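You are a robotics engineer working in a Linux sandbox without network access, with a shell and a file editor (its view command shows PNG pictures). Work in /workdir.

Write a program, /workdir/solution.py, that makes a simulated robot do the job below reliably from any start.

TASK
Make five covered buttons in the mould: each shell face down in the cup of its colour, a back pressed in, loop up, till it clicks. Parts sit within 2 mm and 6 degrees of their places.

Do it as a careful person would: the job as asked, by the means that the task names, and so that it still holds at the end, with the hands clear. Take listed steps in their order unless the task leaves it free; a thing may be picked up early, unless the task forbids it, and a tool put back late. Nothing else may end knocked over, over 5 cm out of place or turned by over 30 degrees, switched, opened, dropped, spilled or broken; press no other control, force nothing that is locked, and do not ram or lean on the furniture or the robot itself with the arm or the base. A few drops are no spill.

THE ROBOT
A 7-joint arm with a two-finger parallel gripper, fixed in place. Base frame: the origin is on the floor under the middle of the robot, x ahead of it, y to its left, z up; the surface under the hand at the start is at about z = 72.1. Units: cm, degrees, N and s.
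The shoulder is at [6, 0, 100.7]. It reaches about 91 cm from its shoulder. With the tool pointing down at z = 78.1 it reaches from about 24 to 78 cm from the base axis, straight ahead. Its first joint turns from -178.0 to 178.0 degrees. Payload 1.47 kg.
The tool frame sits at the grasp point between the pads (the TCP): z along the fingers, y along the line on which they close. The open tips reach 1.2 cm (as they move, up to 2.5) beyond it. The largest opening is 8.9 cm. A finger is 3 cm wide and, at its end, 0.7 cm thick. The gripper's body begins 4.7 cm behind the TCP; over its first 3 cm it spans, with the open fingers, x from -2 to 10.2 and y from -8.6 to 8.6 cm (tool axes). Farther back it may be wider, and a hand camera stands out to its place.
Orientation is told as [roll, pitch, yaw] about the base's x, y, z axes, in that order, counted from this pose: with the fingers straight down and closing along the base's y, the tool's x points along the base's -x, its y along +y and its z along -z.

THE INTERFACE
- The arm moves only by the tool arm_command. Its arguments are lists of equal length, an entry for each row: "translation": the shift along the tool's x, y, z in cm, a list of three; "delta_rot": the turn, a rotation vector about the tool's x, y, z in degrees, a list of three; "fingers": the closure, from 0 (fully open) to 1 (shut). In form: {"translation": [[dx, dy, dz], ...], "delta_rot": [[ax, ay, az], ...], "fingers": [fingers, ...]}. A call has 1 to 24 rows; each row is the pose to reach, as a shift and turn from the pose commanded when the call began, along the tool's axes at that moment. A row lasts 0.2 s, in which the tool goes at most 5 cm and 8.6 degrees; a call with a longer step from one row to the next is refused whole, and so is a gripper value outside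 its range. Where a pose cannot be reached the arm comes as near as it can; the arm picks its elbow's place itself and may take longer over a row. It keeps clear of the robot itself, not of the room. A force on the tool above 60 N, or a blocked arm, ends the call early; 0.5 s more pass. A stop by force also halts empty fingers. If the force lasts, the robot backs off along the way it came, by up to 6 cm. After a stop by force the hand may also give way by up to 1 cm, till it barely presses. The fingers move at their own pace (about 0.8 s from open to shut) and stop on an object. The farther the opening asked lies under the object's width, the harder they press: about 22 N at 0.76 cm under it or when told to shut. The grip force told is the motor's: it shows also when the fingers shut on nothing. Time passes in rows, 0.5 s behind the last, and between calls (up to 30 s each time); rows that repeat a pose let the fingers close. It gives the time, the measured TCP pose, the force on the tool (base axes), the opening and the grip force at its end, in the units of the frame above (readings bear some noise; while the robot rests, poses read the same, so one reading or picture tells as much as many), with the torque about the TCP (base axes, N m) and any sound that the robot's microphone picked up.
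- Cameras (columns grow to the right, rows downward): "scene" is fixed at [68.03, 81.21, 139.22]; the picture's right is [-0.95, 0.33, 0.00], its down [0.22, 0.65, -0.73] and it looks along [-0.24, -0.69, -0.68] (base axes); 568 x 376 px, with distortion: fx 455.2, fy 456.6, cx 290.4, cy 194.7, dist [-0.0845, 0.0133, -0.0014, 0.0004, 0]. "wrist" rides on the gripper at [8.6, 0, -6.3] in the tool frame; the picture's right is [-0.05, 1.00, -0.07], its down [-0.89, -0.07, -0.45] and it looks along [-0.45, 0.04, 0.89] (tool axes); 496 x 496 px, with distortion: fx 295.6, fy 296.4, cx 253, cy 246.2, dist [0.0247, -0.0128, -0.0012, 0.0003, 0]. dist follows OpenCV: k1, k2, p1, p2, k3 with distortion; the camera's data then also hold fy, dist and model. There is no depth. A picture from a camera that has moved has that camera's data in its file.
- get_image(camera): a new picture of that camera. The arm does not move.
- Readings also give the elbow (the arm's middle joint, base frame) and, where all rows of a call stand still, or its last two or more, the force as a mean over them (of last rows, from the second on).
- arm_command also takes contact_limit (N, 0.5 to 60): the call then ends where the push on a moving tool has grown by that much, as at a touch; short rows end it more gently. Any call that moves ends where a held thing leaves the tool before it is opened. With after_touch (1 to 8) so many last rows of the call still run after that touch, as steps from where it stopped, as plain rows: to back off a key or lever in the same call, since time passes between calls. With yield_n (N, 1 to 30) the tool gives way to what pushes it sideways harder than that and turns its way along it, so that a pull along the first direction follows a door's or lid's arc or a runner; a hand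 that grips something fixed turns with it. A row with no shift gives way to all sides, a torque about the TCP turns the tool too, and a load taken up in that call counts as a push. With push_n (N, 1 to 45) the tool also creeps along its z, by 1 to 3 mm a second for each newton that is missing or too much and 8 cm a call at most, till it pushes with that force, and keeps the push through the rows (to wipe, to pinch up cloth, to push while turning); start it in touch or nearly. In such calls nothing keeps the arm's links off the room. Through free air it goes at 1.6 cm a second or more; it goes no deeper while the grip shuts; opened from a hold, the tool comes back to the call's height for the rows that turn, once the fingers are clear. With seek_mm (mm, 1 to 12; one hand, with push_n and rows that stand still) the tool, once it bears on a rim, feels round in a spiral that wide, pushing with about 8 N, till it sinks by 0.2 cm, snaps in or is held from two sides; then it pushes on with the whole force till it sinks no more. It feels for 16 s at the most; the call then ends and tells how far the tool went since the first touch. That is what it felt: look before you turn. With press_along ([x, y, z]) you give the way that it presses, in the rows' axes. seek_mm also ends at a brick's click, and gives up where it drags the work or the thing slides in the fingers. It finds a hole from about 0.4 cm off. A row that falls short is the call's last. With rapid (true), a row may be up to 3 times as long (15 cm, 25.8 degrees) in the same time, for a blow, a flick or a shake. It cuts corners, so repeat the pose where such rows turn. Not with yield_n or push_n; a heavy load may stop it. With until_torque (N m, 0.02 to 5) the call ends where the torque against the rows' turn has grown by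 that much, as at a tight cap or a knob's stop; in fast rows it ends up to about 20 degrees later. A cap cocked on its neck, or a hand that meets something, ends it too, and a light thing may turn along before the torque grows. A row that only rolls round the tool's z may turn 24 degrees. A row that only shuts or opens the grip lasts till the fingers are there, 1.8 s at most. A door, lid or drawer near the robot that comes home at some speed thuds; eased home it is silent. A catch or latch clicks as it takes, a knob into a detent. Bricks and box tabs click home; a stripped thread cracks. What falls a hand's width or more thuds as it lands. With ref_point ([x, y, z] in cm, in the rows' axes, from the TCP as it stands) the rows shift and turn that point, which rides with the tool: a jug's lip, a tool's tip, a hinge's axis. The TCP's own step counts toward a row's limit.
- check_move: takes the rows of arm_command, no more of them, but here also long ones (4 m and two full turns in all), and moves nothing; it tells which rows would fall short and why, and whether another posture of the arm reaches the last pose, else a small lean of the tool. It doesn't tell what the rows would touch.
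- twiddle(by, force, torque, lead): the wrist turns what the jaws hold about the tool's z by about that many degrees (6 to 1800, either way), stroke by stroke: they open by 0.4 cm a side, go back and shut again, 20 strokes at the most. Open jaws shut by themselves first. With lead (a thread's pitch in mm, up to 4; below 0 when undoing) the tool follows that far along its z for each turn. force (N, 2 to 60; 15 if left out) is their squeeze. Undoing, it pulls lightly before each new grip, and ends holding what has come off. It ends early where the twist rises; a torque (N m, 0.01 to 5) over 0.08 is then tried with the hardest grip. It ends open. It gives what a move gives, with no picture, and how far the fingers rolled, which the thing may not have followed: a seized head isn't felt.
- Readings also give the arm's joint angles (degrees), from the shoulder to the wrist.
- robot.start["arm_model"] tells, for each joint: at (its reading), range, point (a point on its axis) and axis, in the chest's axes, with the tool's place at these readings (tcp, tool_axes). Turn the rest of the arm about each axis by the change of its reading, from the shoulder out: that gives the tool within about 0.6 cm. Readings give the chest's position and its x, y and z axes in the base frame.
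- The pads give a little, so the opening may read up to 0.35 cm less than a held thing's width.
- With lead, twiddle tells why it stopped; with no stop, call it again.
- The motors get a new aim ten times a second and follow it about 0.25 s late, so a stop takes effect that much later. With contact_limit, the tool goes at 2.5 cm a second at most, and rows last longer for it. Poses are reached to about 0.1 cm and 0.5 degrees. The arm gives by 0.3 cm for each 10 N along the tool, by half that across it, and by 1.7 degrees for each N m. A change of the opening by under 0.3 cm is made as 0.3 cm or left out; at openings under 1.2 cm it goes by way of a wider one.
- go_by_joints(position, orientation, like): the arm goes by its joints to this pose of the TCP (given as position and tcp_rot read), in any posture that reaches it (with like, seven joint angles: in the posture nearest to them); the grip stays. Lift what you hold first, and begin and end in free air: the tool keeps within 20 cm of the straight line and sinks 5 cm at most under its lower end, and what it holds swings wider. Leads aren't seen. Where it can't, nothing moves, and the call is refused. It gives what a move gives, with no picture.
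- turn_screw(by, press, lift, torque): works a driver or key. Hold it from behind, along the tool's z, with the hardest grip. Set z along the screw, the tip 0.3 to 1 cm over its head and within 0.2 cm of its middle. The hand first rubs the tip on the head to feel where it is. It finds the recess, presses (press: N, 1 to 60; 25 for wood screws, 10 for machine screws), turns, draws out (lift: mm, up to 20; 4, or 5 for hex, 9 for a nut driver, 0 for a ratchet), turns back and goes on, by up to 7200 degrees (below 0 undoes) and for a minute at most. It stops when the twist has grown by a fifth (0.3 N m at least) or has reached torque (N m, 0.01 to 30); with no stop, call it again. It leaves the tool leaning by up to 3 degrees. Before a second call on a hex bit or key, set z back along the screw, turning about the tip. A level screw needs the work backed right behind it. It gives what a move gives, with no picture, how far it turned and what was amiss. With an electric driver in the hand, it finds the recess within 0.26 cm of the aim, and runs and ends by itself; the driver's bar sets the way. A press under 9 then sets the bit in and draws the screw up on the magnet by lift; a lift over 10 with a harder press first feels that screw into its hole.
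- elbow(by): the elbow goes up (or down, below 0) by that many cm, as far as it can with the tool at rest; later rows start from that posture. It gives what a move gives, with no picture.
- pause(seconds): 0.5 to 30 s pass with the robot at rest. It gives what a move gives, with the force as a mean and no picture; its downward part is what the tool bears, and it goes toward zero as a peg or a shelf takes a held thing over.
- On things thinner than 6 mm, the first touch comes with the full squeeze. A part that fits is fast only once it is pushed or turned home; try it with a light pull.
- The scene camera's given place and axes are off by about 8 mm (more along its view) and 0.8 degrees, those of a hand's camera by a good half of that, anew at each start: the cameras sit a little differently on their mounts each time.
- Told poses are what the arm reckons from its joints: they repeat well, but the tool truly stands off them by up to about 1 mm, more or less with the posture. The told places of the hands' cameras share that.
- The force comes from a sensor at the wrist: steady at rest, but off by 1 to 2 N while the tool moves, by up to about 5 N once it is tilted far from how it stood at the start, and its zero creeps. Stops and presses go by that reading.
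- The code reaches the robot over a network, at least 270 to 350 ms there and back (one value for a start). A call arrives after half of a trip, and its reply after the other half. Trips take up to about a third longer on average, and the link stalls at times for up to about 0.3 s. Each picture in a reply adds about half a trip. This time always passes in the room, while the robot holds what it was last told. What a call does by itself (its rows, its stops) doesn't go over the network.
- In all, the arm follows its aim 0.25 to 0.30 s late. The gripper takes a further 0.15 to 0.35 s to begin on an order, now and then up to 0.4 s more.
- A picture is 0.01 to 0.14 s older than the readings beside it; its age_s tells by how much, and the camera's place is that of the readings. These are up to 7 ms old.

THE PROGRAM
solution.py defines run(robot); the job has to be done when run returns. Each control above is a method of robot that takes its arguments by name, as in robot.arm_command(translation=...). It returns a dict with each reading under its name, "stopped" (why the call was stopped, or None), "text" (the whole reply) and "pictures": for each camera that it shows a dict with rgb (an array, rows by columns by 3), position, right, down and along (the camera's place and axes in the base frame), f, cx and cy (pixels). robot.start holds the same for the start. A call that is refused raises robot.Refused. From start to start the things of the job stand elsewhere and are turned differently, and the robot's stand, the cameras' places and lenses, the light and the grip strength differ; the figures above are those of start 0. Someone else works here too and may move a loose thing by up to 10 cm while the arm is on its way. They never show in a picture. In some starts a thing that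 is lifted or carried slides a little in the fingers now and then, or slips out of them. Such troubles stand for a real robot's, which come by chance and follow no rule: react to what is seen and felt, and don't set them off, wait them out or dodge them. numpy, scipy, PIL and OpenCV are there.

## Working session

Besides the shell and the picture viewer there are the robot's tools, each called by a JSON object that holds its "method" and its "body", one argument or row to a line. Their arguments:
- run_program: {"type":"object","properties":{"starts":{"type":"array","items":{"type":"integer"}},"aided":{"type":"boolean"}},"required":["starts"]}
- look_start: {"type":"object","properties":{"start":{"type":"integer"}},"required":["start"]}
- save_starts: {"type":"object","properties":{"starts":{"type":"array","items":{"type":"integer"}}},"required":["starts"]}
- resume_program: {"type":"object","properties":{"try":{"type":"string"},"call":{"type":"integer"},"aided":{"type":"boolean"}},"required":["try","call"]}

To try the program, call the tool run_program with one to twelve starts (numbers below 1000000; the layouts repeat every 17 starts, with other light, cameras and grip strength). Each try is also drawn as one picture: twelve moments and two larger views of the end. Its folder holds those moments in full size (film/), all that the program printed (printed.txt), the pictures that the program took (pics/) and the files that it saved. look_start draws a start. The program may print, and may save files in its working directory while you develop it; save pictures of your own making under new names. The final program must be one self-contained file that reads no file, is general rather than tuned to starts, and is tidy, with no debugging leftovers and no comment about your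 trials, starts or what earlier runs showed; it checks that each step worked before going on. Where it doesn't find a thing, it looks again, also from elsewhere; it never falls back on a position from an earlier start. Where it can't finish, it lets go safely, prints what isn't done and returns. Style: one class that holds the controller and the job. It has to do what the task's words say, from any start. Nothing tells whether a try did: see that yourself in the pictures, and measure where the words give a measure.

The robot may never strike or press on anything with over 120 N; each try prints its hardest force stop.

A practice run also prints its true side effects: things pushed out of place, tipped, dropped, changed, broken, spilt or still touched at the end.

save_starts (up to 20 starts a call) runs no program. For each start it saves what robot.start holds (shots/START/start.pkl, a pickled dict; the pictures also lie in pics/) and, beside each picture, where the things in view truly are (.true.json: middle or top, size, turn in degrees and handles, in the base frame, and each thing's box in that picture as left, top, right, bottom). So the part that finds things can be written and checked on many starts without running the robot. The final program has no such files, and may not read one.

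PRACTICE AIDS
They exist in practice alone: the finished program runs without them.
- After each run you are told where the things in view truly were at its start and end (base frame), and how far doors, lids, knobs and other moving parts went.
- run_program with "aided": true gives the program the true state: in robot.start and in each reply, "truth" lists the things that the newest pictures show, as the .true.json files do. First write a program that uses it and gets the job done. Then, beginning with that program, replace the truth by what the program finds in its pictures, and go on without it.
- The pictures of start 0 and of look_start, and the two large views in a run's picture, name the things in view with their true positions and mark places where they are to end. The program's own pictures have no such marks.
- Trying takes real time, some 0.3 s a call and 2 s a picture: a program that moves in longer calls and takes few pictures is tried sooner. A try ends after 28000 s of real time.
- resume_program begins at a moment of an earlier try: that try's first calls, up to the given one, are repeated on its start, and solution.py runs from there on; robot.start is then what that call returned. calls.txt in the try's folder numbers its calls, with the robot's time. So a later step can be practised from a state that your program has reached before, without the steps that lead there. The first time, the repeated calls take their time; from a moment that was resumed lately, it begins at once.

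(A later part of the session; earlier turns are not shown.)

```bash
cd /workdir && cat src/a_head.py src/b_cam.py src/b_rings.py
```

```text
"""Make five covered buttons: seat each shell in the cup of its colour and snap a back into it.

Lengths are in cm, angles in degrees, forces in N.  A hand pose is [x, y, z, spin, lean]: the point
between the fingertips, the hand's turn about the vertical (0: camera on the side away from the
robot) and its lean about the closing line (above 0: the fingers point toward the camera's side).
The mould's layout is [x, y, yaw, scale].
"""
import itertools
from types import SimpleNamespace

import cv2
import numpy as np
from scipy import ndimage
from scipy.optimize import least_squares
from scipy.spatial.transform import Rotation

# The mould and the parts at nominal size; their common scale is measured.
CUP_PLACES = np.array([[-6.0, 2.9], [0.0, 2.9], [6.0, 2.9], [-3.0, -2.9], [3.0, -2.9]])
CUP_SIZES = ("large", "large", "large", "small", "small")
PLATE_HALF = np.array([9.25, 6.0])
PLATE_BARE = np.array([[-7.5, -4.5], [7.5, -4.5], [-7.5, -2.5], [7.5, -2.5], [0.0, -4.8]])
PLATE_TOP, CUP_FLOOR, CUP_TOP = 1.2, 1.8, 2.5
CUP_RADIUS = {"large": 2.4, "small": 1.95}
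SHELL_RADIUS = {"large": 1.9, "small": 1.45}
SHELL_FLOOR, SHELL_TOP = 0.6, 1.1
DISC_TOP, LOOP_TOP, LOOP_HALF = 0.45, 1.65, np.array([0.6, 0.19])
METAL = {("shell", "large"): (1.4, 0.65), ("shell", "small"): (0.95, 0.65),  # radius and height of the bare disc
         ("back", "large"): (1.63, DISC_TOP), ("back", "small"): (1.18, DISC_TOP)}
SEAT = {"shell": CUP_FLOOR, "back": CUP_FLOOR + SHELL_FLOOR}  # where a part's foot is to rest
PAINT = {"red": (185, 55, 60), "green": (60, 125, 75), "blue": (45, 70, 135),
         "yellow": (225, 185, 60), "pink": (225, 135, 165)}
COLOURS = {"large": ("red", "green", "blue"), "small": ("yellow", "pink")}

TABLE_ABOUT = 72.1
TALLEST = 25.0
FULL_OPENING = 8.9
TIP_REACH = 2.5
FINGER_SECTIONS = ((0.0, 1.3, 0.65), (1.5, 1.5, 0.95), (4.0, 1.5, 1.4), (5.0, 1.6, 2.4), (8.0, 1.8, 5.0))  # behind the tip, half width, thickness
GRIP = {"shell": (0.62, 0.35), "back": (0.78, 0.2)}  # height of the fingertips, dip allowed to their lower corner
HOVER = 6.5
SURVEY_HEIGHT = TALLEST + 3.5
SPINS = np.arange(-150.0, 151, 5)
POINTING_DOWN = np.diag([-1.0, 1.0, -1.0])
UP = np.array([0.0, 0.0, 1.0])


# ---------------------------------------------------------------- geometry

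def unit(v):
    return v / np.maximum(np.linalg.norm(v, axis=-1, keepdims=True), 1e-9)


def wrap(angle, period=360.0):
    return (angle + period / 2) % period - period / 2


def heading(angle):
    """Level unit vectors at these angles."""
    a = np.radians(angle)
    return np.stack([np.cos(a), np.sin(a), np.zeros_like(a)], -1)


def turned(xy, angle):
    """Plane vectors turned by an angle."""
    c, s = np.cos(np.radians(angle)), np.sin(np.radians(angle))
    return np.stack([c * xy[..., 0] - s * xy[..., 1], s * xy[..., 0] + c * xy[..., 1]], -1)


def at_height(xy, z):
    xy = np.asarray(xy, float)
    return np.concatenate([xy, np.broadcast_to(z, xy.shape[:-1])[..., None]], -1)


def raised(pose, height):
    return pose + [0.0, 0.0, height, 0.0, 0.0]


def spokes(count):
    return heading(np.arange(count) * 360.0 / count)


def grid(*axes):
    """All combinations of the values, along a last axis."""
    return np.stack(np.meshgrid(*axes, indexing="ij"), -1)


def steps(most, count):
    """All rows of so many whole numbers from -most to most."""
    return grid(*[np.arange(-most, most + 1)] * count).reshape(-1, count)


def turn_matrix(vector):
    return Rotation.from_rotvec(vector, degrees=True).as_matrix()


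def tool_axes(tcp_rot):
    return Rotation.from_euler("xyz", tcp_rot, degrees=True).as_matrix() @ POINTING_DOWN


def tip_reach(opening):
    """How far the fingertips lie beyond the TCP; they swing on links of 5.5 cm."""
    return TIP_REACH - 5.5 + np.sqrt(5.5 ** 2 - (opening / 2 - 0.9) ** 2)


# ---------------------------------------------------------------- pictures

def make_view(picture, reading=None):
    """A picture with its camera; with the arm's reading, the hand in it is masked."""
    axes = np.array([picture["right"], picture["down"], picture["along"]], float).T
    view = SimpleNamespace(
        rgb=np.asarray(picture["rgb"], np.float32),
        told_place=np.array(picture["position"], float),
        told_axes=Rotation.from_matrix(axes).as_matrix(),
        focal=np.array([picture["f"], picture.get("fy", picture["f"])]),
        middle=np.array([picture["cx"], picture["cy"]]),
        dist=np.array(picture.get("dist", np.zeros(5)), float),
        cast=np.zeros(3))
    remount(view, np.zeros(6))
    view.open = np.ones(view.rgb.shape[:2], np.uint8)
    if reading is not None:
        view.tcp, view.tool = np.array(reading["position"], float), tool_axes(reading["tcp_rot"])
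        view.opening = max(reading["gripper_width"], 0.0)
        mask_hand(view, 0.5)
    return view


def mask_hand(view, margin):
    """Mark where the fingers and the palm hide the scene."""
    tip = tip_reach(view.opening) + margin
    solids = [[[x * (half + margin), side * (view.opening / 2 + y), tip - behind]
               for behind, half, thick in pair for x in (-1, 1) for y in (-margin, thick + margin)]
              for side in (-1, 1) for pair in zip(FINGER_SECTIONS, FINGER_SECTIONS[1:])]
    solids.append([[x, y, margin - 4.7] for x in (-3.8, 3.8) for y in (-6.0, 6.0)])
    view.open[:] = 1
    for corners in solids:
        pixels = project(view, view.tcp + np.array(corners) @ view.tool.T)
        cv2.fillConvexPoly(view.open, cv2.convexHull(np.rint(pixels).astype(np.int32)), 0)


def remount(view, mount):
    """Correct the camera's told pose by a shift and a turn in its own axes."""
    view.place = view.told_place + view.told_axes @ mount[:3]
    view.axes = view.told_axes @ turn_matrix(mount[3:])


def project(view, points):
    """Pixels of points; those behind or far beside the camera land outside the picture."""
    q = (points - view.place) @ view.axes
    depth = np.maximum(q[..., 2], 1e-3)
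    x, y = np.clip(q[..., 0] / depth, -1.6, 1.6), np.clip(q[..., 1] / depth, -1.6, 1.6)
    r = x * x + y * y
    k1, k2, p1, p2, k3 = view.dist
    gain = 1 + r * (k1 + r * (k2 + r * k3))
    bent = np.stack([x * gain + 2 * p1 * x * y + p2 * (r + 2 * x * x),
                     y * gain + p1 * (r + 2 * y * y) + 2 * p2 * x * y], -1)
    return bent * view.focal + view.middle


def colours_at(view, pixels):
    """Colours at an array of pixels, rows by columns by 2."""
    return cv2.remap(view.rgb, pixels.astype(np.float32), None, cv2.INTER_CUBIC,
                     borderMode=cv2.BORDER_REPLICATE).clip(0, 255)


def mask_at(mask, pixels):
    """A mask's values at pixels, false outside the picture."""
    u, v = np.rint(pixels[..., 0]).astype(int), np.rint(pixels[..., 1]).astype(int)
    inside = (u >= 0) & (v >= 0) & (u < mask.shape[1]) & (v < mask.shape[0])
    return inside & (mask[v * inside, u * inside] > 0)


def grain(view, place):
    """The length that a pixel covers on a level surface."""
    return np.linalg.norm(view.place - place) ** 2 / (view.place[2] - place[2]) / view.focal[0]


def plan_view(view, centre, half, z, step):
    """The picture laid onto a level plane: its points, their colours and which are in sight."""
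    line = np.arange(-round(half / step), round(half / step) + 1) * step
    xy = grid(centre[0] + line, centre[1] + line)
    pixels = project(view, at_height(xy, z))
    return xy, colours_at(view, pixels), mask_at(view.open, pixels)


def tint(rgb):
    """Colour without brightness; a colour cast adds a constant to it."""
    level = np.log(np.asarray(rgb, np.float32) + 10.0)
    return level - level.mean(-1, keepdims=True)


def paint_misses(tints, palest):
    """How far tints lie from each paint, which may look washed out down to a share of itself."""
    paints = tint(list(PAINT.values()))
    depth = (tints @ paints.T / (paints ** 2).sum(1)).clip(palest, 1.15)
    return np.linalg.norm(tints[..., None, :] - depth[..., None] * paints, axis=-1)


def shine(rgb):
    """High where a colour is light and grey, like bare metal."""
    return 2 * rgb.min(-1) - rgb.max(-1)


def peaks(score, spacing, least, most):
    """Indices of the highest local maxima of a map."""
    found = np.argwhere((score == ndimage.maximum_filter(score, spacing)) & (score > least))
    return [tuple(i) for i in found[np.argsort(-score[tuple(found.T)])[:most]]]


# ---------------------------------------------------------------- outlines

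def ring(view, centre, radius, side=0, metal=False, axes=np.eye(3)):
    """A circle that shows as an edge: all round, on the camera's side (1) or the far side (-1)."""
    return SimpleNamespace(view=view, centre=centre, radius=radius, side=side, metal=metal, axes=axes)


def ring_pixels(circle, outward, extra=0.0):
    return project(circle.view, circle.centre + (circle.radius + extra) * outward @ circle.axes.T)


def find_edges(circle, reach):
    """The sharpest change of colour within reach of each visible point of a ring."""
    view, outward = circle.view, spokes(60)
    toward = unit(view.place - circle.centre - circle.radius * outward @ circle.axes.T) @ circle.axes
    pixels = ring_pixels(circle, outward)
    wanted = mask_at(view.open, pixels)
    if circle.side:
        wanted &= circle.side * (outward * toward).sum(1) > 0.15 * circle.side
    tangents = np.roll(pixels, -1, 0) - np.roll(pixels, 1, 0)
    normals = unit(tangents[:, ::-1] * [-1, 1])
    span = np.maximum(((ring_pixels(circle, outward, reach) - pixels) * normals).sum(1), 1.5)
    line = pixels[:, None] + (normals * span[:, None])[:, None] * np.linspace(-1, 1, 41)[:, None]
    inside, outside = (colours_at(view, line + step * normals[:, None]) for step in (-0.75, 0.75))
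    change = shine(inside) - shine(outside) if circle.metal else np.linalg.norm(inside - outside, axis=-1)
    best = change.argmax(1)
    good = wanted & (best % 40 > 0) & (change.max(1) > 10)
    return SimpleNamespace(outward=outward[good], pixels=line[good, best[good]], normals=normals[good],
                           wanted=wanted.sum())


def fit_rings(rings_at, guess, spread, reaches, first=None):
    """Adjust values till their rings lie on edges; also tells which share of the outline does."""
    def misses(change):
        return np.concatenate([((ring_pixels(circle, edge.outward) - edge.pixels) * edge.normals).sum(1)
                               for circle, edge in zip(rings_at(guess + change * spread), edges)])

    def strain(change, slack):
        return np.concatenate([slack * np.arcsinh(misses(change) / slack), change])

    change = np.zeros(len(guess))
    for reach in reaches:
        edges = [find_edges(circle, reach) for circle in first or rings_at(guess + change * spread)]
        for slack in (30.0, 1.0, 0.3) if first else (0.2 + reach,):
            change = least_squares(strain, change, args=(slack,), method="lm", ftol=1e-4).x
        first = None
    return guess + change * spread, (np.abs(misses(change)) < 0.8).sum() / max(sum(edge.wanted for edge in edges), 30)
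```

```bash
cd /workdir && cat src/c_mould.py src/d_parts.py src/e_room.py
```

```text
# ---------------------------------------------------------------- the mould

def cup_places(layout):
    """The cups' middles for a mould's [x, y, yaw, scale], or for a row of these."""
    return layout[..., None, :2] + turned(CUP_PLACES * layout[..., 3, None, None], layout[..., 2:3])


def mould_rings(view, table, layout):
    """The rims and feet of the cups."""
    return [ring(view, at_height(place, table + height * layout[3]), CUP_RADIUS[size] * layout[3], side)
            for place, size in zip(cup_places(layout), CUP_SIZES) for height, side in ((CUP_TOP, 0), (PLATE_TOP, 1))]


def spot_mould(view, centre, half, table):
    """Find the five painted cups on their grey plate roughly; None if they don't show."""
    rims = np.concatenate([place + (CUP_RADIUS[size] - 0.55) * spokes(8)[:, :2]
                           for place, size in zip(CUP_PLACES, CUP_SIZES)])
    probes = np.concatenate([rims, PLATE_BARE])
    heights = table + np.repeat([CUP_TOP, PLATE_TOP], [len(rims), len(PLATE_BARE)])
    orders = [a + b for a in itertools.permutations(COLOURS["large"])
              for b in itertools.permutations(COLOURS["small"])]
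    order_index = np.array([[list(PAINT).index(name) for name in order] for order in orders])

    def best_of(layouts):
        xy = layouts[:, None, :2] + turned(probes * layouts[:, 3, None, None], layouts[:, 2:3])
        pixels = project(view, at_height(xy, heights))
        tints, seen = tint(colours_at(view, pixels)), mask_at(view.open, pixels)
        plate = tints[:, len(rims):]
        cast = np.median(plate, axis=1, keepdims=True).clip(-0.12, 0.12)
        misses = np.minimum(paint_misses(tints[:, :len(rims)] - cast, 0.7) / paint_misses(np.zeros(3), 0.7), 1.0)
        misses[~seen[:, :len(rims)]] = 0.7
        costs = misses.reshape(-1, 5, 8, 5).mean(2)[:, np.arange(5), order_index].mean(-1)
        costs += 0.4 * np.linalg.norm(plate - cast, axis=-1).clip(0, 0.4).mean(1, keepdims=True)
        best, order = np.unravel_index(costs.argmin(), costs.shape)
        return SimpleNamespace(layout=layouts[best], colours=orders[order], cost=costs[best, order])

    xy, colours, seen = plan_view(view, centre, half, table + CUP_TOP, 0.5)
    tints = tint(colours)
    blueness = cv2.GaussianBlur((tints[..., 2] - tints[..., :2].max(-1)).clip(0) * seen, (0, 0), 3)
    found = []
    for peak in peaks(blueness, 9, 0.06, 12):
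        mould = best_of(np.array([[*(xy[peak] - turned(place * scale, yaw)), yaw, scale] for place in CUP_PLACES[:3]
                                  for yaw in range(0, 360, 5) for scale in (0.9, 1.0, 1.1)]))
        for stride in (1.0, 0.6, 0.3):
            mould = best_of(mould.layout + steps(1, 4) * [0.6, 0.6, 4.0, 0.04] * stride)
        found.append(mould)
    return min((mould for mould in found if mould.cost < 0.5), key=lambda m: m.cost, default=None)


def colour_cast(views, table, layout):
    """The tint that the camera gives the grey plate."""
    points = at_height(layout[:2] + turned(PLATE_BARE * layout[3], layout[2]), table + PLATE_TOP)[None]
    colours = np.concatenate([colours_at(view, project(view, points))[mask_at(view.open, project(view, points))]
                              for view in views])
    return np.median(tint(colours[colours.max(1) <= np.median(colours.max(1))]), axis=0)


def outline_mould(view, table, layout):
    """Refine a rough layout by the cups' outlines; also tells which share of them fits."""
    outward = spokes(16)[:, :2]
    radii = np.array([CUP_RADIUS[size] for size in CUP_SIZES])[:, None, None]
    near = (view.place[:2] - cup_places(layout)) @ outward.T > radii[..., 0]
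    for stride in (0.25, 0.15, 0.08):
        layouts = layout + steps(2, 4) * [1.0, 1.0, 7.0, 0.1] * stride
        scales = layouts[:, 3, None, None]
        inside, outside = (
            tint(colours_at(view, project(view, at_height(
                cup_places(layouts)[:, :, None] + (radii * scales[..., None] + gap) * outward,
                table + np.where(near, PLATE_TOP, CUP_TOP) * scales)).reshape(len(layouts), -1, 2)))
            for gap in (-stride, stride))
        layout = layouts[np.linalg.norm(inside - outside, axis=-1).clip(0, 0.5).sum(1).argmax()]
    return fit_rings(lambda x: mould_rings(view, table, x), layout, [2.0, 2.0, 20.0, 0.3], (0.15, 0.1))


# ---------------------------------------------------------------- the parts

def spot_discs(view, centre, half, z, scale):
    """Middles of round pieces of metal at this height, each with its roundness."""
    step = 0.15
    xy, colours, seen = plan_view(view, centre, half, z, step)
    colours = cv2.GaussianBlur(colours, (0, 0), 0.8)
    slope = np.stack(np.gradient(shine(colours)), -1) * seen[..., None]
    slope /= np.linalg.norm(slope, axis=-1, keepdims=True) + 1.0 + 0.06 * colours.max(-1, keepdims=True)
    offsets = grid(*[np.arange(-14, 15) * step] * 2)
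    score = np.zeros(seen.shape)
    for radius, _ in METAL.values():
        band = np.exp(-0.5 * ((np.linalg.norm(offsets, axis=-1) - radius * scale) / 0.1) ** 2)
        kernel = -unit(offsets) * (band / band.sum())[..., None]
        score = np.maximum(score, sum(cv2.filter2D(slope[..., i], -1, kernel[..., i]) for i in range(2)))
    return [(xy[i], score[i]) for i in peaks(score, 17, 0.45, 25)]


def name_part(view, xy, roundness, floor, scale):
    """Measure the disc at a place and tell which part it belongs to; None if to none."""
    def disc(x, height):
        return [ring(view, at_height(x[:2], floor + height * scale), x[2] * scale, metal=True)]

    def profile(middle, radii, height):
        points = at_height(middle, floor + height * scale) + scale * radii[:, None, None] * spokes(48)
        pixels = project(view, points)
        seen = mask_at(view.open, pixels[-1])
        return np.median(colours_at(view, pixels)[:, seen if seen.any() else ~seen], axis=1)

    radii = np.arange(0.75, 1.96, 0.025)
    for _ in range(2):
        fall = -ndimage.gaussian_filter1d(shine(profile(xy, radii, 0.55)), 1.5, order=1)
        edges = [i for i in peaks(fall, 7, 0.4 * fall.max(), 5) if radii[i] > 0.85]
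        if not edges:
            return None
        (*xy, radius), _ = fit_rings(lambda x: disc(x, 0.55), [*xy, radii[min(edges)]], 1.0, (0.15,))
    kind, size = min(METAL, key=lambda key: abs(METAL[key][0] + 0.03 - radius))
    (*xy, radius), share = fit_rings(lambda x: disc(x, METAL[kind, size][1]), [*xy, radius], 1.0, (0.12, 0.08))
    metal, rim, edge, ground = (tint(profile(xy, np.array([at]), height)[0]) for at, height in (
        (radius - 0.25, 0.55), (SHELL_RADIUS[size] - 0.2, 0.85), (METAL[kind, size][0] + 0.2, 0.45), (2.6, 0.3)))
    if np.linalg.norm(metal) > 0.25 or abs(radius - METAL[kind, size][0] - 0.03) > 0.14:
        return None
    colour = None
    if kind == "shell":
        misses = dict(zip(PAINT, paint_misses(rim - view.cast, 0.3)), grey=np.linalg.norm(rim - view.cast))
        colour = min((*COLOURS[size], "grey"), key=misses.get)
    elif np.linalg.norm(edge - metal) < 0.4 * np.linalg.norm(ground - metal) - 0.03:
        kind, colour = "shell", "grey"
    foot = at_height(xy, floor)
    return SimpleNamespace(kind=kind, size=size, colour=colour, foot=foot, loop=loop_heading(view, foot, scale)[0],
                           trust=np.clip((share - 0.4) / 0.5, 0, 1) * min((roundness - 0.35) / 0.35, 1),
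                           grain=grain(view, foot))


def find_parts(view, centre, half, floor, scale):
    """The shells and backs that lie the right way up on a level surface."""
    parts = [name_part(view, xy, roundness, floor, scale)
             for xy, roundness in spot_discs(view, centre, half, floor + 0.55, scale)]
    return [part for part in parts if part and part.trust > 0.1]


def loop_heading(view, foot, scale):
    """Which way the bar of a back's loop runs, and how clearly it shows (above 1: at all)."""
    middle = foot + scale * (LOOP_TOP - LOOP_HALF[1]) * UP
    along = heading(np.arange(180.0))[:, None]
    across = unit(np.cross(along, view.place - middle))
    bar = middle + scale * np.linspace(-0.5, 0.5, 11)[:, None] * along
    greys = np.array([colours_at(view, project(view, bar + scale * offset * across)).mean(-1)
                      for offset in np.linspace(-0.25, 0.25, 9)])
    streaks = np.abs(np.diff(greys, axis=0).mean(2)).mean(0) / (np.abs(np.diff(greys, axis=2)).mean((0, 2)) + 0.5)
    streaks = ndimage.gaussian_filter1d(streaks, 3, mode="wrap")
    return float(streaks.argmax()), streaks.max()


# ---------------------------------------------------------------- the room

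def wood_tint(views, middle):
    """The table's tint round a point on it."""
    around = middle + np.array([12.0, 14.0])[:, None, None] * spokes(40)
    samples = [tint(colours_at(view, project(view, around)))[mask_at(view.open, project(view, around))]
               for view in views]
    return np.median(np.concatenate(samples), axis=0)


def bare_table(view, wood):
    """Which pixels show wood of this tint, be it in shade or in sheen."""
    tints = tint(cv2.GaussianBlur(view.rgb, (0, 0), 1.5))
    depth = tints @ wood / (wood @ wood)
    miss = np.linalg.norm(tints - depth.clip(0.6, 1.5)[..., None] * wood, axis=-1)
    pink = paint_misses(tints, 0.5)[..., list(PAINT).index("pink")]
    bare = (miss < np.minimum(0.05 + 0.07 * np.linalg.norm(wood), pink)) & (view.rgb.max(-1) > 45) & (view.open > 0)
    nearby = cv2.blur(depth * bare, (101, 101)) / np.maximum(cv2.blur(1.0 * bare, (101, 101)), 1e-3)
    bare &= cv2.blur(depth, (5, 5)) > 0.8 * nearby
    return cv2.dilate(cv2.erode(bare.astype(np.uint8), np.ones((7, 7), np.uint8)), np.ones((5, 5), np.uint8))


def plate_distance(xy, layout):
    """How far points lie beside the mould's plate."""
    return np.linalg.norm((np.abs(turned(xy - layout[:2], -layout[2])) - PLATE_HALF * layout[3]).clip(0), axis=-1)


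def table_edge(views, middle, away, things):
    """The table's edge on the robot's side, as an inward normal and an offset: all views agree on it."""
    normals = heading(away + np.arange(-60.0, 61))
    offsets = (things @ normals.T).min(0)[:, None] - np.arange(1.0, 30.0, 0.5)
    along = np.cross(normals, UP)[:, None, None] * np.arange(-30.0, 31, 2)[:, None]
    lines = middle + (offsets - (normals @ middle)[:, None])[..., None, None] * normals[:, None, None] + along
    least = np.full(lines.shape[:-1], np.inf)
    for view in views:
        sides = [project(view, lines + step * normals[:, None, None]).reshape(offsets.size, -1, 2) for step in (-0.5, 0.5)]
        change = np.linalg.norm(colours_at(view, sides[0]) - colours_at(view, sides[1]), axis=-1)
        seen = mask_at(view.open, sides[0]) & mask_at(view.open, sides[1])
        least = np.minimum(least, np.where(seen, change, np.inf).reshape(least.shape))
    best = np.unravel_index(np.where(np.isinf(least), 0, least.clip(0, 30)).sum(-1).argmax(), offsets.shape)
    return normals[best[0]], offsets[best]


def map_room(views, table, layout, parts, edge):
    """Distances to the other things on the table, in cells of 1 cm: these fill what hides the wood."""
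    middle = at_height(layout[:2], table)
    cells = middle + grid(np.arange(-50.0, 51), np.arange(-50.0, 51), np.arange(0.5, 40))
    wood = wood_tint(views, middle)
    hidden = (cells[..., 2] < table + TALLEST) & (cells @ edge[0] > edge[1] + 2)
    hidden[plate_distance(cells[:, :, 0, :2], layout) < 1.5] = False
    for part in parts:
        hidden[np.linalg.norm(cells[:, :, 0] - part.foot, axis=-1) < 2.6, :4] = False
    votes = np.zeros(hidden.shape, int)
    for view in views:
        points = cells[hidden]
        pixels = project(view, points)
        behind = view.place + (points - view.place) * (view.place[2] - table) / (view.place[2] - points[:, 2:])
        votes[hidden] += (mask_at(view.open, pixels) & (behind @ edge[0] > edge[1] + 2)
                          & (np.linalg.norm(behind - middle, axis=1) < 50) & (plate_distance(behind[:, :2], layout) > 2))
        hidden[hidden] = ~mask_at(bare_table(view, wood), pixels)
    lumps = ndimage.label(hidden & (votes > 1), np.ones((3, 3, 3)))[0]
    solid = (lumps > 0) & (np.bincount(lumps[:, :, :10].ravel(), minlength=lumps.max() + 1) > 25)[lumps]
    for level in range(1, solid.shape[2]):
        solid[:, :, level] |= solid[:, :, level - 1] & hidden[:, :, level]
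    solid[:, :, :-3] |= solid[:, :, 3:]
    return SimpleNamespace(corner=cells[0, 0, 0], distances=ndimage.distance_transform_edt(~solid) - 0.5)
```

```bash
cd /workdir && cat src/m_class.py src/n_look.py
```

```text
# ---------------------------------------------------------------- the robot

class ButtonMaker:
    """Holds the robot's controls and does the job.  A step that goes wrong raises RuntimeError."""

    def __init__(self, robot):
        self.robot = robot
        self.reading = robot.start
        model = robot.start["arm_model"]
        joints = np.array(model["point"], float)
        behind = joints[5] - np.array(model["tcp"], float)
        self.shoulder = np.array(robot.start["chest position"], float) + joints[0]
        self.upper_arm = np.linalg.norm(joints[3] - joints[0])
        self.forearm = np.linalg.norm(joints[5] - joints[3])
        self.forearm_crank = np.linalg.norm(np.cross(joints[5] - joints[3], model["axis"][4])) / self.forearm
        self.wrist_back = TIP_REACH - behind @ np.array(model["axis"][6], float)
        self.wrist_aside = np.linalg.norm(np.cross(behind, model["axis"][6]))
        self.read_pose()
        self.camera = (robot.start["pictures"]["wrist"]["position"] - self.pose[:3]) @ self.aim_axes
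        self.opening = FULL_OPENING
        self.mount, self.cast = np.zeros(6), np.zeros(3)
        self.table = TABLE_ABOUT
        self.layout = self.colours = self.edge = self.room = self.held = self.lost = None
        self.parts = []
        self.seated, self.clicked = set(), set()
        self.random = np.random.default_rng(0)

    # ---- the arm's shape

    def bearing(self, place):
        return np.degrees(np.arctan2(place[..., 1] - self.shoulder[1], place[..., 0] - self.shoulder[0]))

    def polar(self, poses):
        """Poses with x and y exchanged for distance and bearing from the shoulder."""
        distance = np.linalg.norm(poses[..., :2] - self.shoulder[:2], axis=-1)
        return np.concatenate([np.stack([distance, self.bearing(poses)], -1), poses[..., 2:]], -1)

    def cartesian(self, polar):
        xy = self.shoulder[:2] + polar[..., :1] * heading(polar[..., 1])[..., :2]
        return np.concatenate([xy, polar[..., 2:]], -1)

    def axes(self, poses):
        """The tool's axes, as columns."""
        level = heading(self.bearing(poses) + poses[..., 3])
        cos, sin = np.cos(np.radians(poses[..., 4:])), np.sin(np.radians(poses[..., 4:]))
        return np.stack([cos * level + sin * UP, np.cross(level, UP), sin * level - cos * UP], -1)

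    def wrist_and_elbow(self, poses):
        """Where they are with the elbow up."""
        along = self.axes(poses)[..., 2]
        reach = poses[..., :3] - self.wrist_back * along - self.shoulder
        reach -= self.wrist_aside * unit(reach - (reach * along).sum(-1, keepdims=True) * along)
        span = np.linalg.norm(reach, axis=-1, keepdims=True)
        way = reach / span
        ahead = (span ** 2 + self.upper_arm ** 2 - self.forearm ** 2) / (2 * span)
        rise = np.sqrt(np.maximum(self.upper_arm ** 2 - ahead ** 2, 0)) * unit(UP - way * way[..., 2:])
        return self.shoulder + reach, self.shoulder + ahead * way + rise

    def wrist_bend(self, poses, wrist, elbow):
        """About the sine of the wrist's bend; near and below 0 its joints would flip over."""
        hinge = heading(self.bearing(wrist) + 90)
        forearm = unit(wrist - elbow)
        under = unit(np.cross(hinge, forearm) - self.forearm_crank * forearm)
        down, aside = ((self.axes(poses)[..., 2] * way).sum(-1) for way in (under, hinge))
        return np.hypot(aside, down.clip(0)) + 0.6 * down.clip(None, 0)

    def hand_balls(self):
        """Balls that enclose the hand: x, y, z from the fingertips in the tool's axes, and radius."""
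        gap = self.opening / 2 + (0.6 if self.held else 0.0)
        half = [[x, gap + 0.35, z, 0.65] for x in (-0.8, 0.0, 0.8) for z in (-0.65, -2.0)]
        half += [[0, gap + 0.8, -4.5, 1.8], [0, gap + 2.2, -7.5, 2.0], [0, gap + 2.5, -10.5, 2.0],
                 [0, 1.8, -11, 4.0], [0, 1.8, -15, 4.0]]
        middle = [[*self.camera - [0, 0, 0.7], 2.5], [-4.5, 0, -13, 2.6], [0, 0, -20, 5.0], [0, 0, -self.wrist_back, 6.0]]
        return np.concatenate([half, np.multiply(half, [1, -1, 1, 1]), middle])

    def room_distance(self, points):
        cells = np.moveaxis(points - self.room.corner, -1, 0)
        return ndimage.map_coordinates(self.room.distances, cells, order=1, mode="nearest")

    def open_ground(self, xy):
        """How far points on the table lie from its edge and from everything on it."""
        spots = at_height(xy, self.table)
        gaps = [plate_distance(xy, self.layout), spots @ self.edge[0] - self.edge[1], self.room_distance(spots + 2 * UP)]
        gaps += [np.linalg.norm(spots - part.foot, axis=-1) - 2 for part in self.parts if part.trust > 0.4]
        return np.min(gaps, 0)

    def crowding(self, poses, neighbours=None):
        """0 for poses within reach and well clear of everything, about 1 where something touches.

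        The low things on the table, mould and parts, count only if these parts are given."""
        balls = self.hand_balls()
        hand = poses[..., None, :3] + balls[:, :3] @ np.swapaxes(self.axes(poses), -1, -2)
        wrist, elbow = self.wrist_and_elbow(poses)
        arm = wrist[..., None, :] + (elbow - wrist)[..., None, :] * np.linspace(0, 0.6, 4)[:, None]
        centres, radii = np.concatenate([hand, arm], -2), np.concatenate([balls[:, 3], [7.5, 6.5, 6.0, 6.0]])
        cost = (1 - (self.room_distance(centres) - radii).min(-1) / 3.0).clip(0) ** 2
        cost += (1 - (centres[..., 2] - radii - self.table)[..., radii > 1].min(-1) / 1.5).clip(0) ** 2
        span = np.linalg.norm(wrist - self.shoulder, axis=-1)
        cost += 3 * (span - (self.upper_arm + self.forearm - 1.6)).clip(0) + (21 - span).clip(0)
        cost += 4 * (1 - self.wrist_bend(poses, wrist, elbow) / 0.3).clip(0) ** 2
        if neighbours is not None:
            above = hand[..., 2] - self.table
            gaps = [np.hypot(plate_distance(hand[..., :2], self.layout), (above - CUP_TOP).clip(0))]
            gaps += [np.hypot((np.linalg.norm(hand[..., :2] - part.foot[:2], axis=-1) - self.radius(part)).clip(0),
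                              (above - LOOP_TOP).clip(0)) for part in neighbours]
            cost += 0.5 * (1 - (np.min(gaps, 0) - balls[:, 3]).min(-1) / 0.6).clip(0) ** 2
        return cost

    # ---- moving

    def read_pose(self):
        """Take the pose from the last reading."""
        self.aim_axes = axes = tool_axes(self.reading["tcp_rot"])
        tip = np.array(self.reading["position"], float) + TIP_REACH * axes[:, 2]
        spin = wrap(np.degrees(np.arctan2(axes[0, 1], -axes[1, 1])) - self.bearing(tip))
        self.pose = np.array([*tip, spin, np.degrees(np.arctan2(axes[2, 0], -axes[2, 2]))])

    def force(self):
        return np.array(self.reading.get("mean force", self.reading["wrist_force"]), float)

    def send(self, rows, **options):
        """Run poses as one call; true if nothing stopped it."""
        rows = np.array(rows, float)
        axes = self.axes(rows)
        shifts = rows[:, :3] - self.pose[:3] - TIP_REACH * (axes[:, :, 2] - self.aim_axes[:, 2])
        self.reading = self.robot.arm_command(
            translation=(shifts @ self.aim_axes).tolist(),
            delta_rot=Rotation.from_matrix(self.aim_axes.T @ axes).as_rotvec(degrees=True).tolist(),
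            fingers=[float(np.clip(1 - self.opening / FULL_OPENING, 0, 1))] * len(rows), **options)
        self.pose, self.aim_axes = rows[-1], axes[-1]
        if self.reading["stopped"]:
            self.read_pose()
        if self.held and (self.reading["gripper_width"] < self.held.width - 0.25 or "left the tool" in self.reading["text"]):
            self.lost, self.held = self.held, None
            raise RuntimeError("the part slipped out of the fingers")
        return not self.reading["stopped"]

    def sweep(self, start, end, stride):
        """Poses on an arc round the shoulder, no more than a stride and a row's turn apart."""
        a, b = self.polar(start), self.polar(end)
        change = b - a
        length = np.linalg.norm([change[0], np.radians(change[1]) * max(a[0], b[0]), change[2]])
        turn = np.hypot(max(abs(change[1] + change[3]), abs(change[3])), change[4])
        count = max(1, int(np.ceil(max(length / stride, turn / 8.0))))
        return self.cartesian(a + change * np.linspace(0, 1, count + 1)[1:, None])

    def move(self, *poses, stride=4.2, **options):
        """Go through poses in free air."""
        stops = [self.pose, *np.array(poses, float)]
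        rows = np.concatenate([self.sweep(a, b, stride) for a, b in zip(stops, stops[1:])])
        for part in np.array_split(rows, -(-len(rows) // 24)):
            done = self.send(part, **options)
            self.read_pose()
            if not done or np.any(np.abs(self.pose - part[-1]) > [0.6, 0.6, 0.6, 4.0, 4.0]):
                raise RuntimeError(self.reading["stopped"] or "the arm fell short of a pose")

    def route(self, goal):
        """Stops on a short way to a pose, clear of the room; a held part goes round the mould, not across it."""
        ends = self.polar(np.array([self.pose, goal]))
        lowest = [30, -120, min(self.table + HOVER, *ends[:, 2]), -155, -45]
        highest = [90, 150, self.table + 35, 155, 60]

        def costs(vias):
            stops = np.insert(vias, [0, vias.shape[1]], ends, axis=1)
            legs = np.diff(stops, axis=1)
            lengths = np.linalg.norm(legs * [1, 1, 2 if self.held else 1, 0.2, 0.4], axis=-1)
            path = self.cartesian(stops[:, :-1, None] + legs[:, :, None] * np.linspace(0, 1, 14)[:, None])
            crowding = self.crowding(path)
            rough = (1 - self.open_ground(path[..., :2]) / 3).clip(0) if self.held else 0.0
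            return (lengths * (1 + 30 * crowding + 8 * rough).mean(-1)).sum(1) + 100 * crowding.max((1, 2))

        direct = self.crowding(np.array([self.pose, *self.sweep(self.pose, goal, 2.0)]))
        if direct.max() <= max(direct[0], direct[-1]) + 0.01 and (not self.held or len(direct) < 4):
            return [goal]
        vias = np.array([ends + [[-inward, 0, up, 0, 0], [-later, 0, up, 0, 0]]
                         for inward in (0, 8, 16, 28) for later in (0, 8, 16, 28) for up in (0, 4, 10, 22)])
        vias = np.concatenate([vias[:, :1], vias.mean(1, keepdims=True), vias[:, 1:]], 1).clip(lowest, highest)
        for spread in np.geomspace(12, 1.5, 20):
            best = vias[np.argsort(costs(vias))[:8]]
            noise = self.random.normal(size=(18, *best.shape)) * (self.random.random((18, *best.shape)) < 0.3)
            tries = (best + noise * spread * [1, 1, 0.7, 5, 1.5]).reshape(-1, *best.shape[1:])
            vias = np.concatenate([best, tries.clip(lowest, highest)])
        return [*self.cartesian(vias[0]), goal]

    def travel(self, goal):
        """Go to a pose round whatever is in the way, after mending a flipped wrist or a sagging elbow."""
        joints = self.reading["joint angles"]
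        sag = self.wrist_and_elbow(self.pose)[1][2] - self.reading["elbow"][2]
        if not self.held and (joints[5] < -15 or abs(joints[4]) > 130 or abs(joints[2]) > 90):
            self.take_posture(self.bearing(self.pose))
        elif joints[5] > 10 and sag > 1.0:
            self.reading = self.robot.elbow(by=float(min(sag, 5) + 1))
            self.read_pose()
        self.move(*self.route(goal), stride=3.0 if self.held else 4.2)

    def take_posture(self, bearing):
        """Rise above everything, and go by the joints into the working posture with the elbow up."""
        high = self.polar(self.pose)
        high[[0, 2]] = min(high[0], 64), self.table + SURVEY_HEIGHT + 7
        try:
            self.move(*self.route(self.cartesian(high)) if self.room else [self.cartesian(high)])
        except RuntimeError:
            if self.pose[2] < self.table + SURVEY_HEIGHT:
                raise
        pose = self.cartesian(np.array([48.0, bearing, high[2], 0.0, 0.0]))
        turn = Rotation.from_matrix(self.axes(pose) @ POINTING_DOWN).as_euler("xyz", degrees=True)
        self.reading = self.robot.go_by_joints(position=(pose[:3] + TIP_REACH * UP).tolist(), orientation=turn.tolist(),
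                                               like=[float(bearing), 0, 0, 100, 0, 80, 0])
        self.read_pose()

    def drawn_back(self, poses, height=HOVER):
        """Poses drawn back along the fingers, or more steeply, till the tips are this high over the table."""
        along = self.axes(poses)[..., 2]
        slant = along[..., :2] / np.maximum(-along[..., 2:], np.linalg.norm(along[..., :2], axis=-1, keepdims=True))
        shift = at_height(-slant, 1.0) * (self.table + height - poses[..., 2:3])
        return np.concatenate([poses[..., :3] + shift, poses[..., 3:]], -1)

    def set_fingers(self, opening):
        self.opening = opening
        self.send([self.pose] * 2)

    def touch_down(self, pose, above, below):
        """Sink onto a pose till something bears the hand; tells how far above the pose that is."""
        self.move(raised(pose, above), stride=0.5, contact_limit=6.0)
        for rows in np.array_split(self.sweep(raised(pose, above), raised(pose, -below), 0.08), int((above + below) // 1.8) + 1):
            if not self.send(rows, contact_limit=3.0):
                return self.pose[2] - pose[2]
        raise RuntimeError("the hand met nothing where it should have")

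    # ---- looking

    def look(self):
        view = make_view(self.robot.get_image(camera="wrist")["pictures"]["wrist"], self.reading)
        remount(view, self.mount)
        mask_hand(view, 0.3 if self.mount.any() else 0.6)
        view.cast = self.cast
        return view

    def find_mould(self):
        """Bring the arm into its working posture, high up, and find the mould roughly."""
        mould = spot_mould(make_view(self.robot.start["pictures"]["scene"]), self.shoulder, 90, self.table)
        first = self.bearing(mould.layout) if mould else 0.0
        self.take_posture(first)
        for bearing in (first, 0, 25, 50, 75, 100, -25, -50, -75):
            self.move(self.cartesian(np.array([52.0, bearing, self.table + SURVEY_HEIGHT, 0.0, 22.0])))
            view = self.look()
            mould = spot_mould(view, self.pose, 35, self.table)
            if mould:
                self.layout, share = outline_mould(view, self.table, mould.layout)
                if share > 0.4 and mould.cost < 0.3:
                    self.colours = mould.colours
                    return view
        raise RuntimeError("the mould was not found")

    def survey(self, shift=0.0):
        """Pictures of the table round the mould, from above everything that stands on it."""
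        middle, views = self.bearing(self.layout) + shift, []
        for distance, aside, lean in ((42, -18, 25), (52, -42, 25), (74, -40, 30), (62, -22, 28), (77, -18, 36), (74, 0, 30),
                                      (77, 18, 36), (62, 22, 28), (74, 40, 30), (52, 42, 25), (42, 18, 25)):
            pose = self.cartesian(np.array([distance, middle + aside, self.table + SURVEY_HEIGHT, 0.0, lean]))
            if self.room is not None and not views:
                self.travel(pose)
            else:
                self.move(pose)
            views.append(self.look())
        return views

    def calibrate(self, views, table_spread):
        """Fit the camera's mount, the table's height and the mould to the pictures that show it."""
        used = []
        for view in views:
            mould = spot_mould(view, self.layout, 22, self.table)
            layout, share = outline_mould(view, self.table, mould.layout if mould and mould.cost < 0.3 else self.layout)
            if share > 0.5:
                used.append((view, layout))
        if not used:
            raise RuntimeError("the mould went out of sight")
        latest = used[-1][1]
        used = [(view, layout) for view, layout in used if np.abs(cup_places(layout) - cup_places(latest)).max() < 3.0]
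        first = [circle for view, layout in used for circle in mould_rings(view, self.table, layout)]

        def rings_at(x):
            for view in views:
                remount(view, x[:6])
            return [circle for view, _ in used for circle in mould_rings(view, x[6], x[7:])]

        values, share = fit_rings(rings_at, [*np.zeros(6), self.table, *latest],
                                  [0.4, 0.4, 0.7, 0.5, 0.5, 0.5, table_spread, 3, 3, 20, 0.3], (0.1, 0.1, 0.05), first)
        self.mount, self.table, self.layout = values[:6], values[6], values[7:]
        self.cast = colour_cast([view for view, _ in used], self.table, self.layout)
        for view in views:
            remount(view, self.mount)
            mask_hand(view, 0.4)
            view.cast = self.cast
        note('calibrate', len(used), len(views), values, share)  #DEV

    def take_stock(self, views):
        """List the parts in survey pictures and map what else stands on the table."""
        self.parts = []
        for view in views:
            self.note_parts(view, self.layout, 42)
        sure = [part for part in self.parts if part.trust > 0.6]
        middle = at_height(self.layout[:2], self.table)
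        self.edge = table_edge(views, middle, self.bearing(middle), at_height(cup_places(self.layout), self.table))
        self.room = map_room(views, self.table, self.layout, sure, self.edge)
        self.parts = [part for part in self.parts if part.foot @ self.edge[0] > self.edge[1]]
        note('stock', [(p.kind, p.size, p.colour, p.foot[:2], p.trust) for p in self.parts if p.trust > .3])  #DEV

    def note_parts(self, view, centre, half):
        """Bring the list of loose parts up to date round a place; gives those seen there."""
        def worth(part):
            return part.trust ** 2 / part.grain

        seen = [part for part in find_parts(view, centre, half, self.table, self.layout[3])
                if plate_distance(part.foot[:2], self.layout) > 0.5 and self.polar(part.foot)[0] < 92]
        for old in self.parts:
            if (np.abs(old.foot[:2] - centre[:2]).max() < half - 2 and grain(view, old.foot) < 0.1
                    and mask_at(view.open, project(view, old.foot + 1.5 * spokes(6))).all()):
                old.trust *= 0.55
        for part in seen:
            twins = [old for old in self.parts if np.linalg.norm(old.foot - part.foot) < 2.0]
            if all(worth(part) > worth(old) for old in twins):
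                self.forget(part.foot)
                self.parts.append(part)
        return seen

    def forget(self, place):
        self.parts = [part for part in self.parts if np.linalg.norm(part.foot[:2] - place[:2]) > 2.0]

    def neighbours(self, place):
        return [part for part in self.parts if part.trust > 0.5 and np.linalg.norm(part.foot[:2] - place[:2]) > 2.0]

    def radius(self, part):
        return self.layout[3] * (SHELL_RADIUS[part.size] if part.kind == "shell" else METAL["back", part.size][0])

    def look_at_mould(self, spin, height):
        """A picture of the whole mould from about this spin and height."""
        shifts = grid([-5, 0, 5], [-5, 0, 5], [0, 3, 8, 22], [-50, -25, 0, 25, 50], [0, 12, 25]).reshape(-1, 5)
        poses = [*self.layout[:2], self.table + height, spin, 0] + shifts
        poses[:, 3] = poses[:, 3].clip(SPINS[0], SPINS[-1])
        costs = 20 * self.crowding(poses) + np.abs(shifts) @ [0.03, 0.03, 0.03, 0.005, 0.01]
        self.travel(poses[costs.argmin()])
        return self.look()

    def prepare(self):
        """Find everything, and measure the camera's mount and the table's height."""
        overview = [self.find_mould(), *self.survey()]
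        self.calibrate(overview, 0.3)
        self.take_stock(overview)
        close = [self.look_at_mould(spin, height) for spin, height in ((-140, 12), (-70, HOVER), (10, 10), (130, HOVER))]
        self.calibrate(overview + close, 0.7)
        self.opening = 1.5
        spot = self.free_spot(0.0)
        self.travel(self.drawn_back(spot))
        self.table += self.touch_down(spot, 1.2, 1.5)
        note('table', self.table, self.force())  #DEV
        self.move(self.drawn_back(spot))
        self.calibrate(overview + close, 0.001)
        self.take_stock(overview)

    def track_mould(self, view):
        """Measure the mould anew, also if it was moved; false if the picture doesn't show it well."""
        def settle(layout):
            values, share = fit_rings(lambda x: mould_rings(view, self.table, np.append(x, self.layout[3])),
                                      layout[:3], [1.0, 1.0, 10.0], (0.2, 0.1, 0.08))
            note('track', values - self.layout[:3], share)  #DEV
            if share > 0.6:
                self.layout[:3] = values
            return share > 0.6

        if settle(self.layout):
            return True
        mould = spot_mould(view, self.layout, 24, self.table)
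        return settle(outline_mould(view, self.table, mould.layout if mould else self.layout)[0])

    def regain_mould(self):
        for spin, height in ((self.pose[3], 16), (0, 26), (90, 26), (-90, 26)):
            view = self.look_at_mould(spin, height)
            if self.track_mould(view):
                return view
        raise RuntimeError("the mould went out of sight")
```

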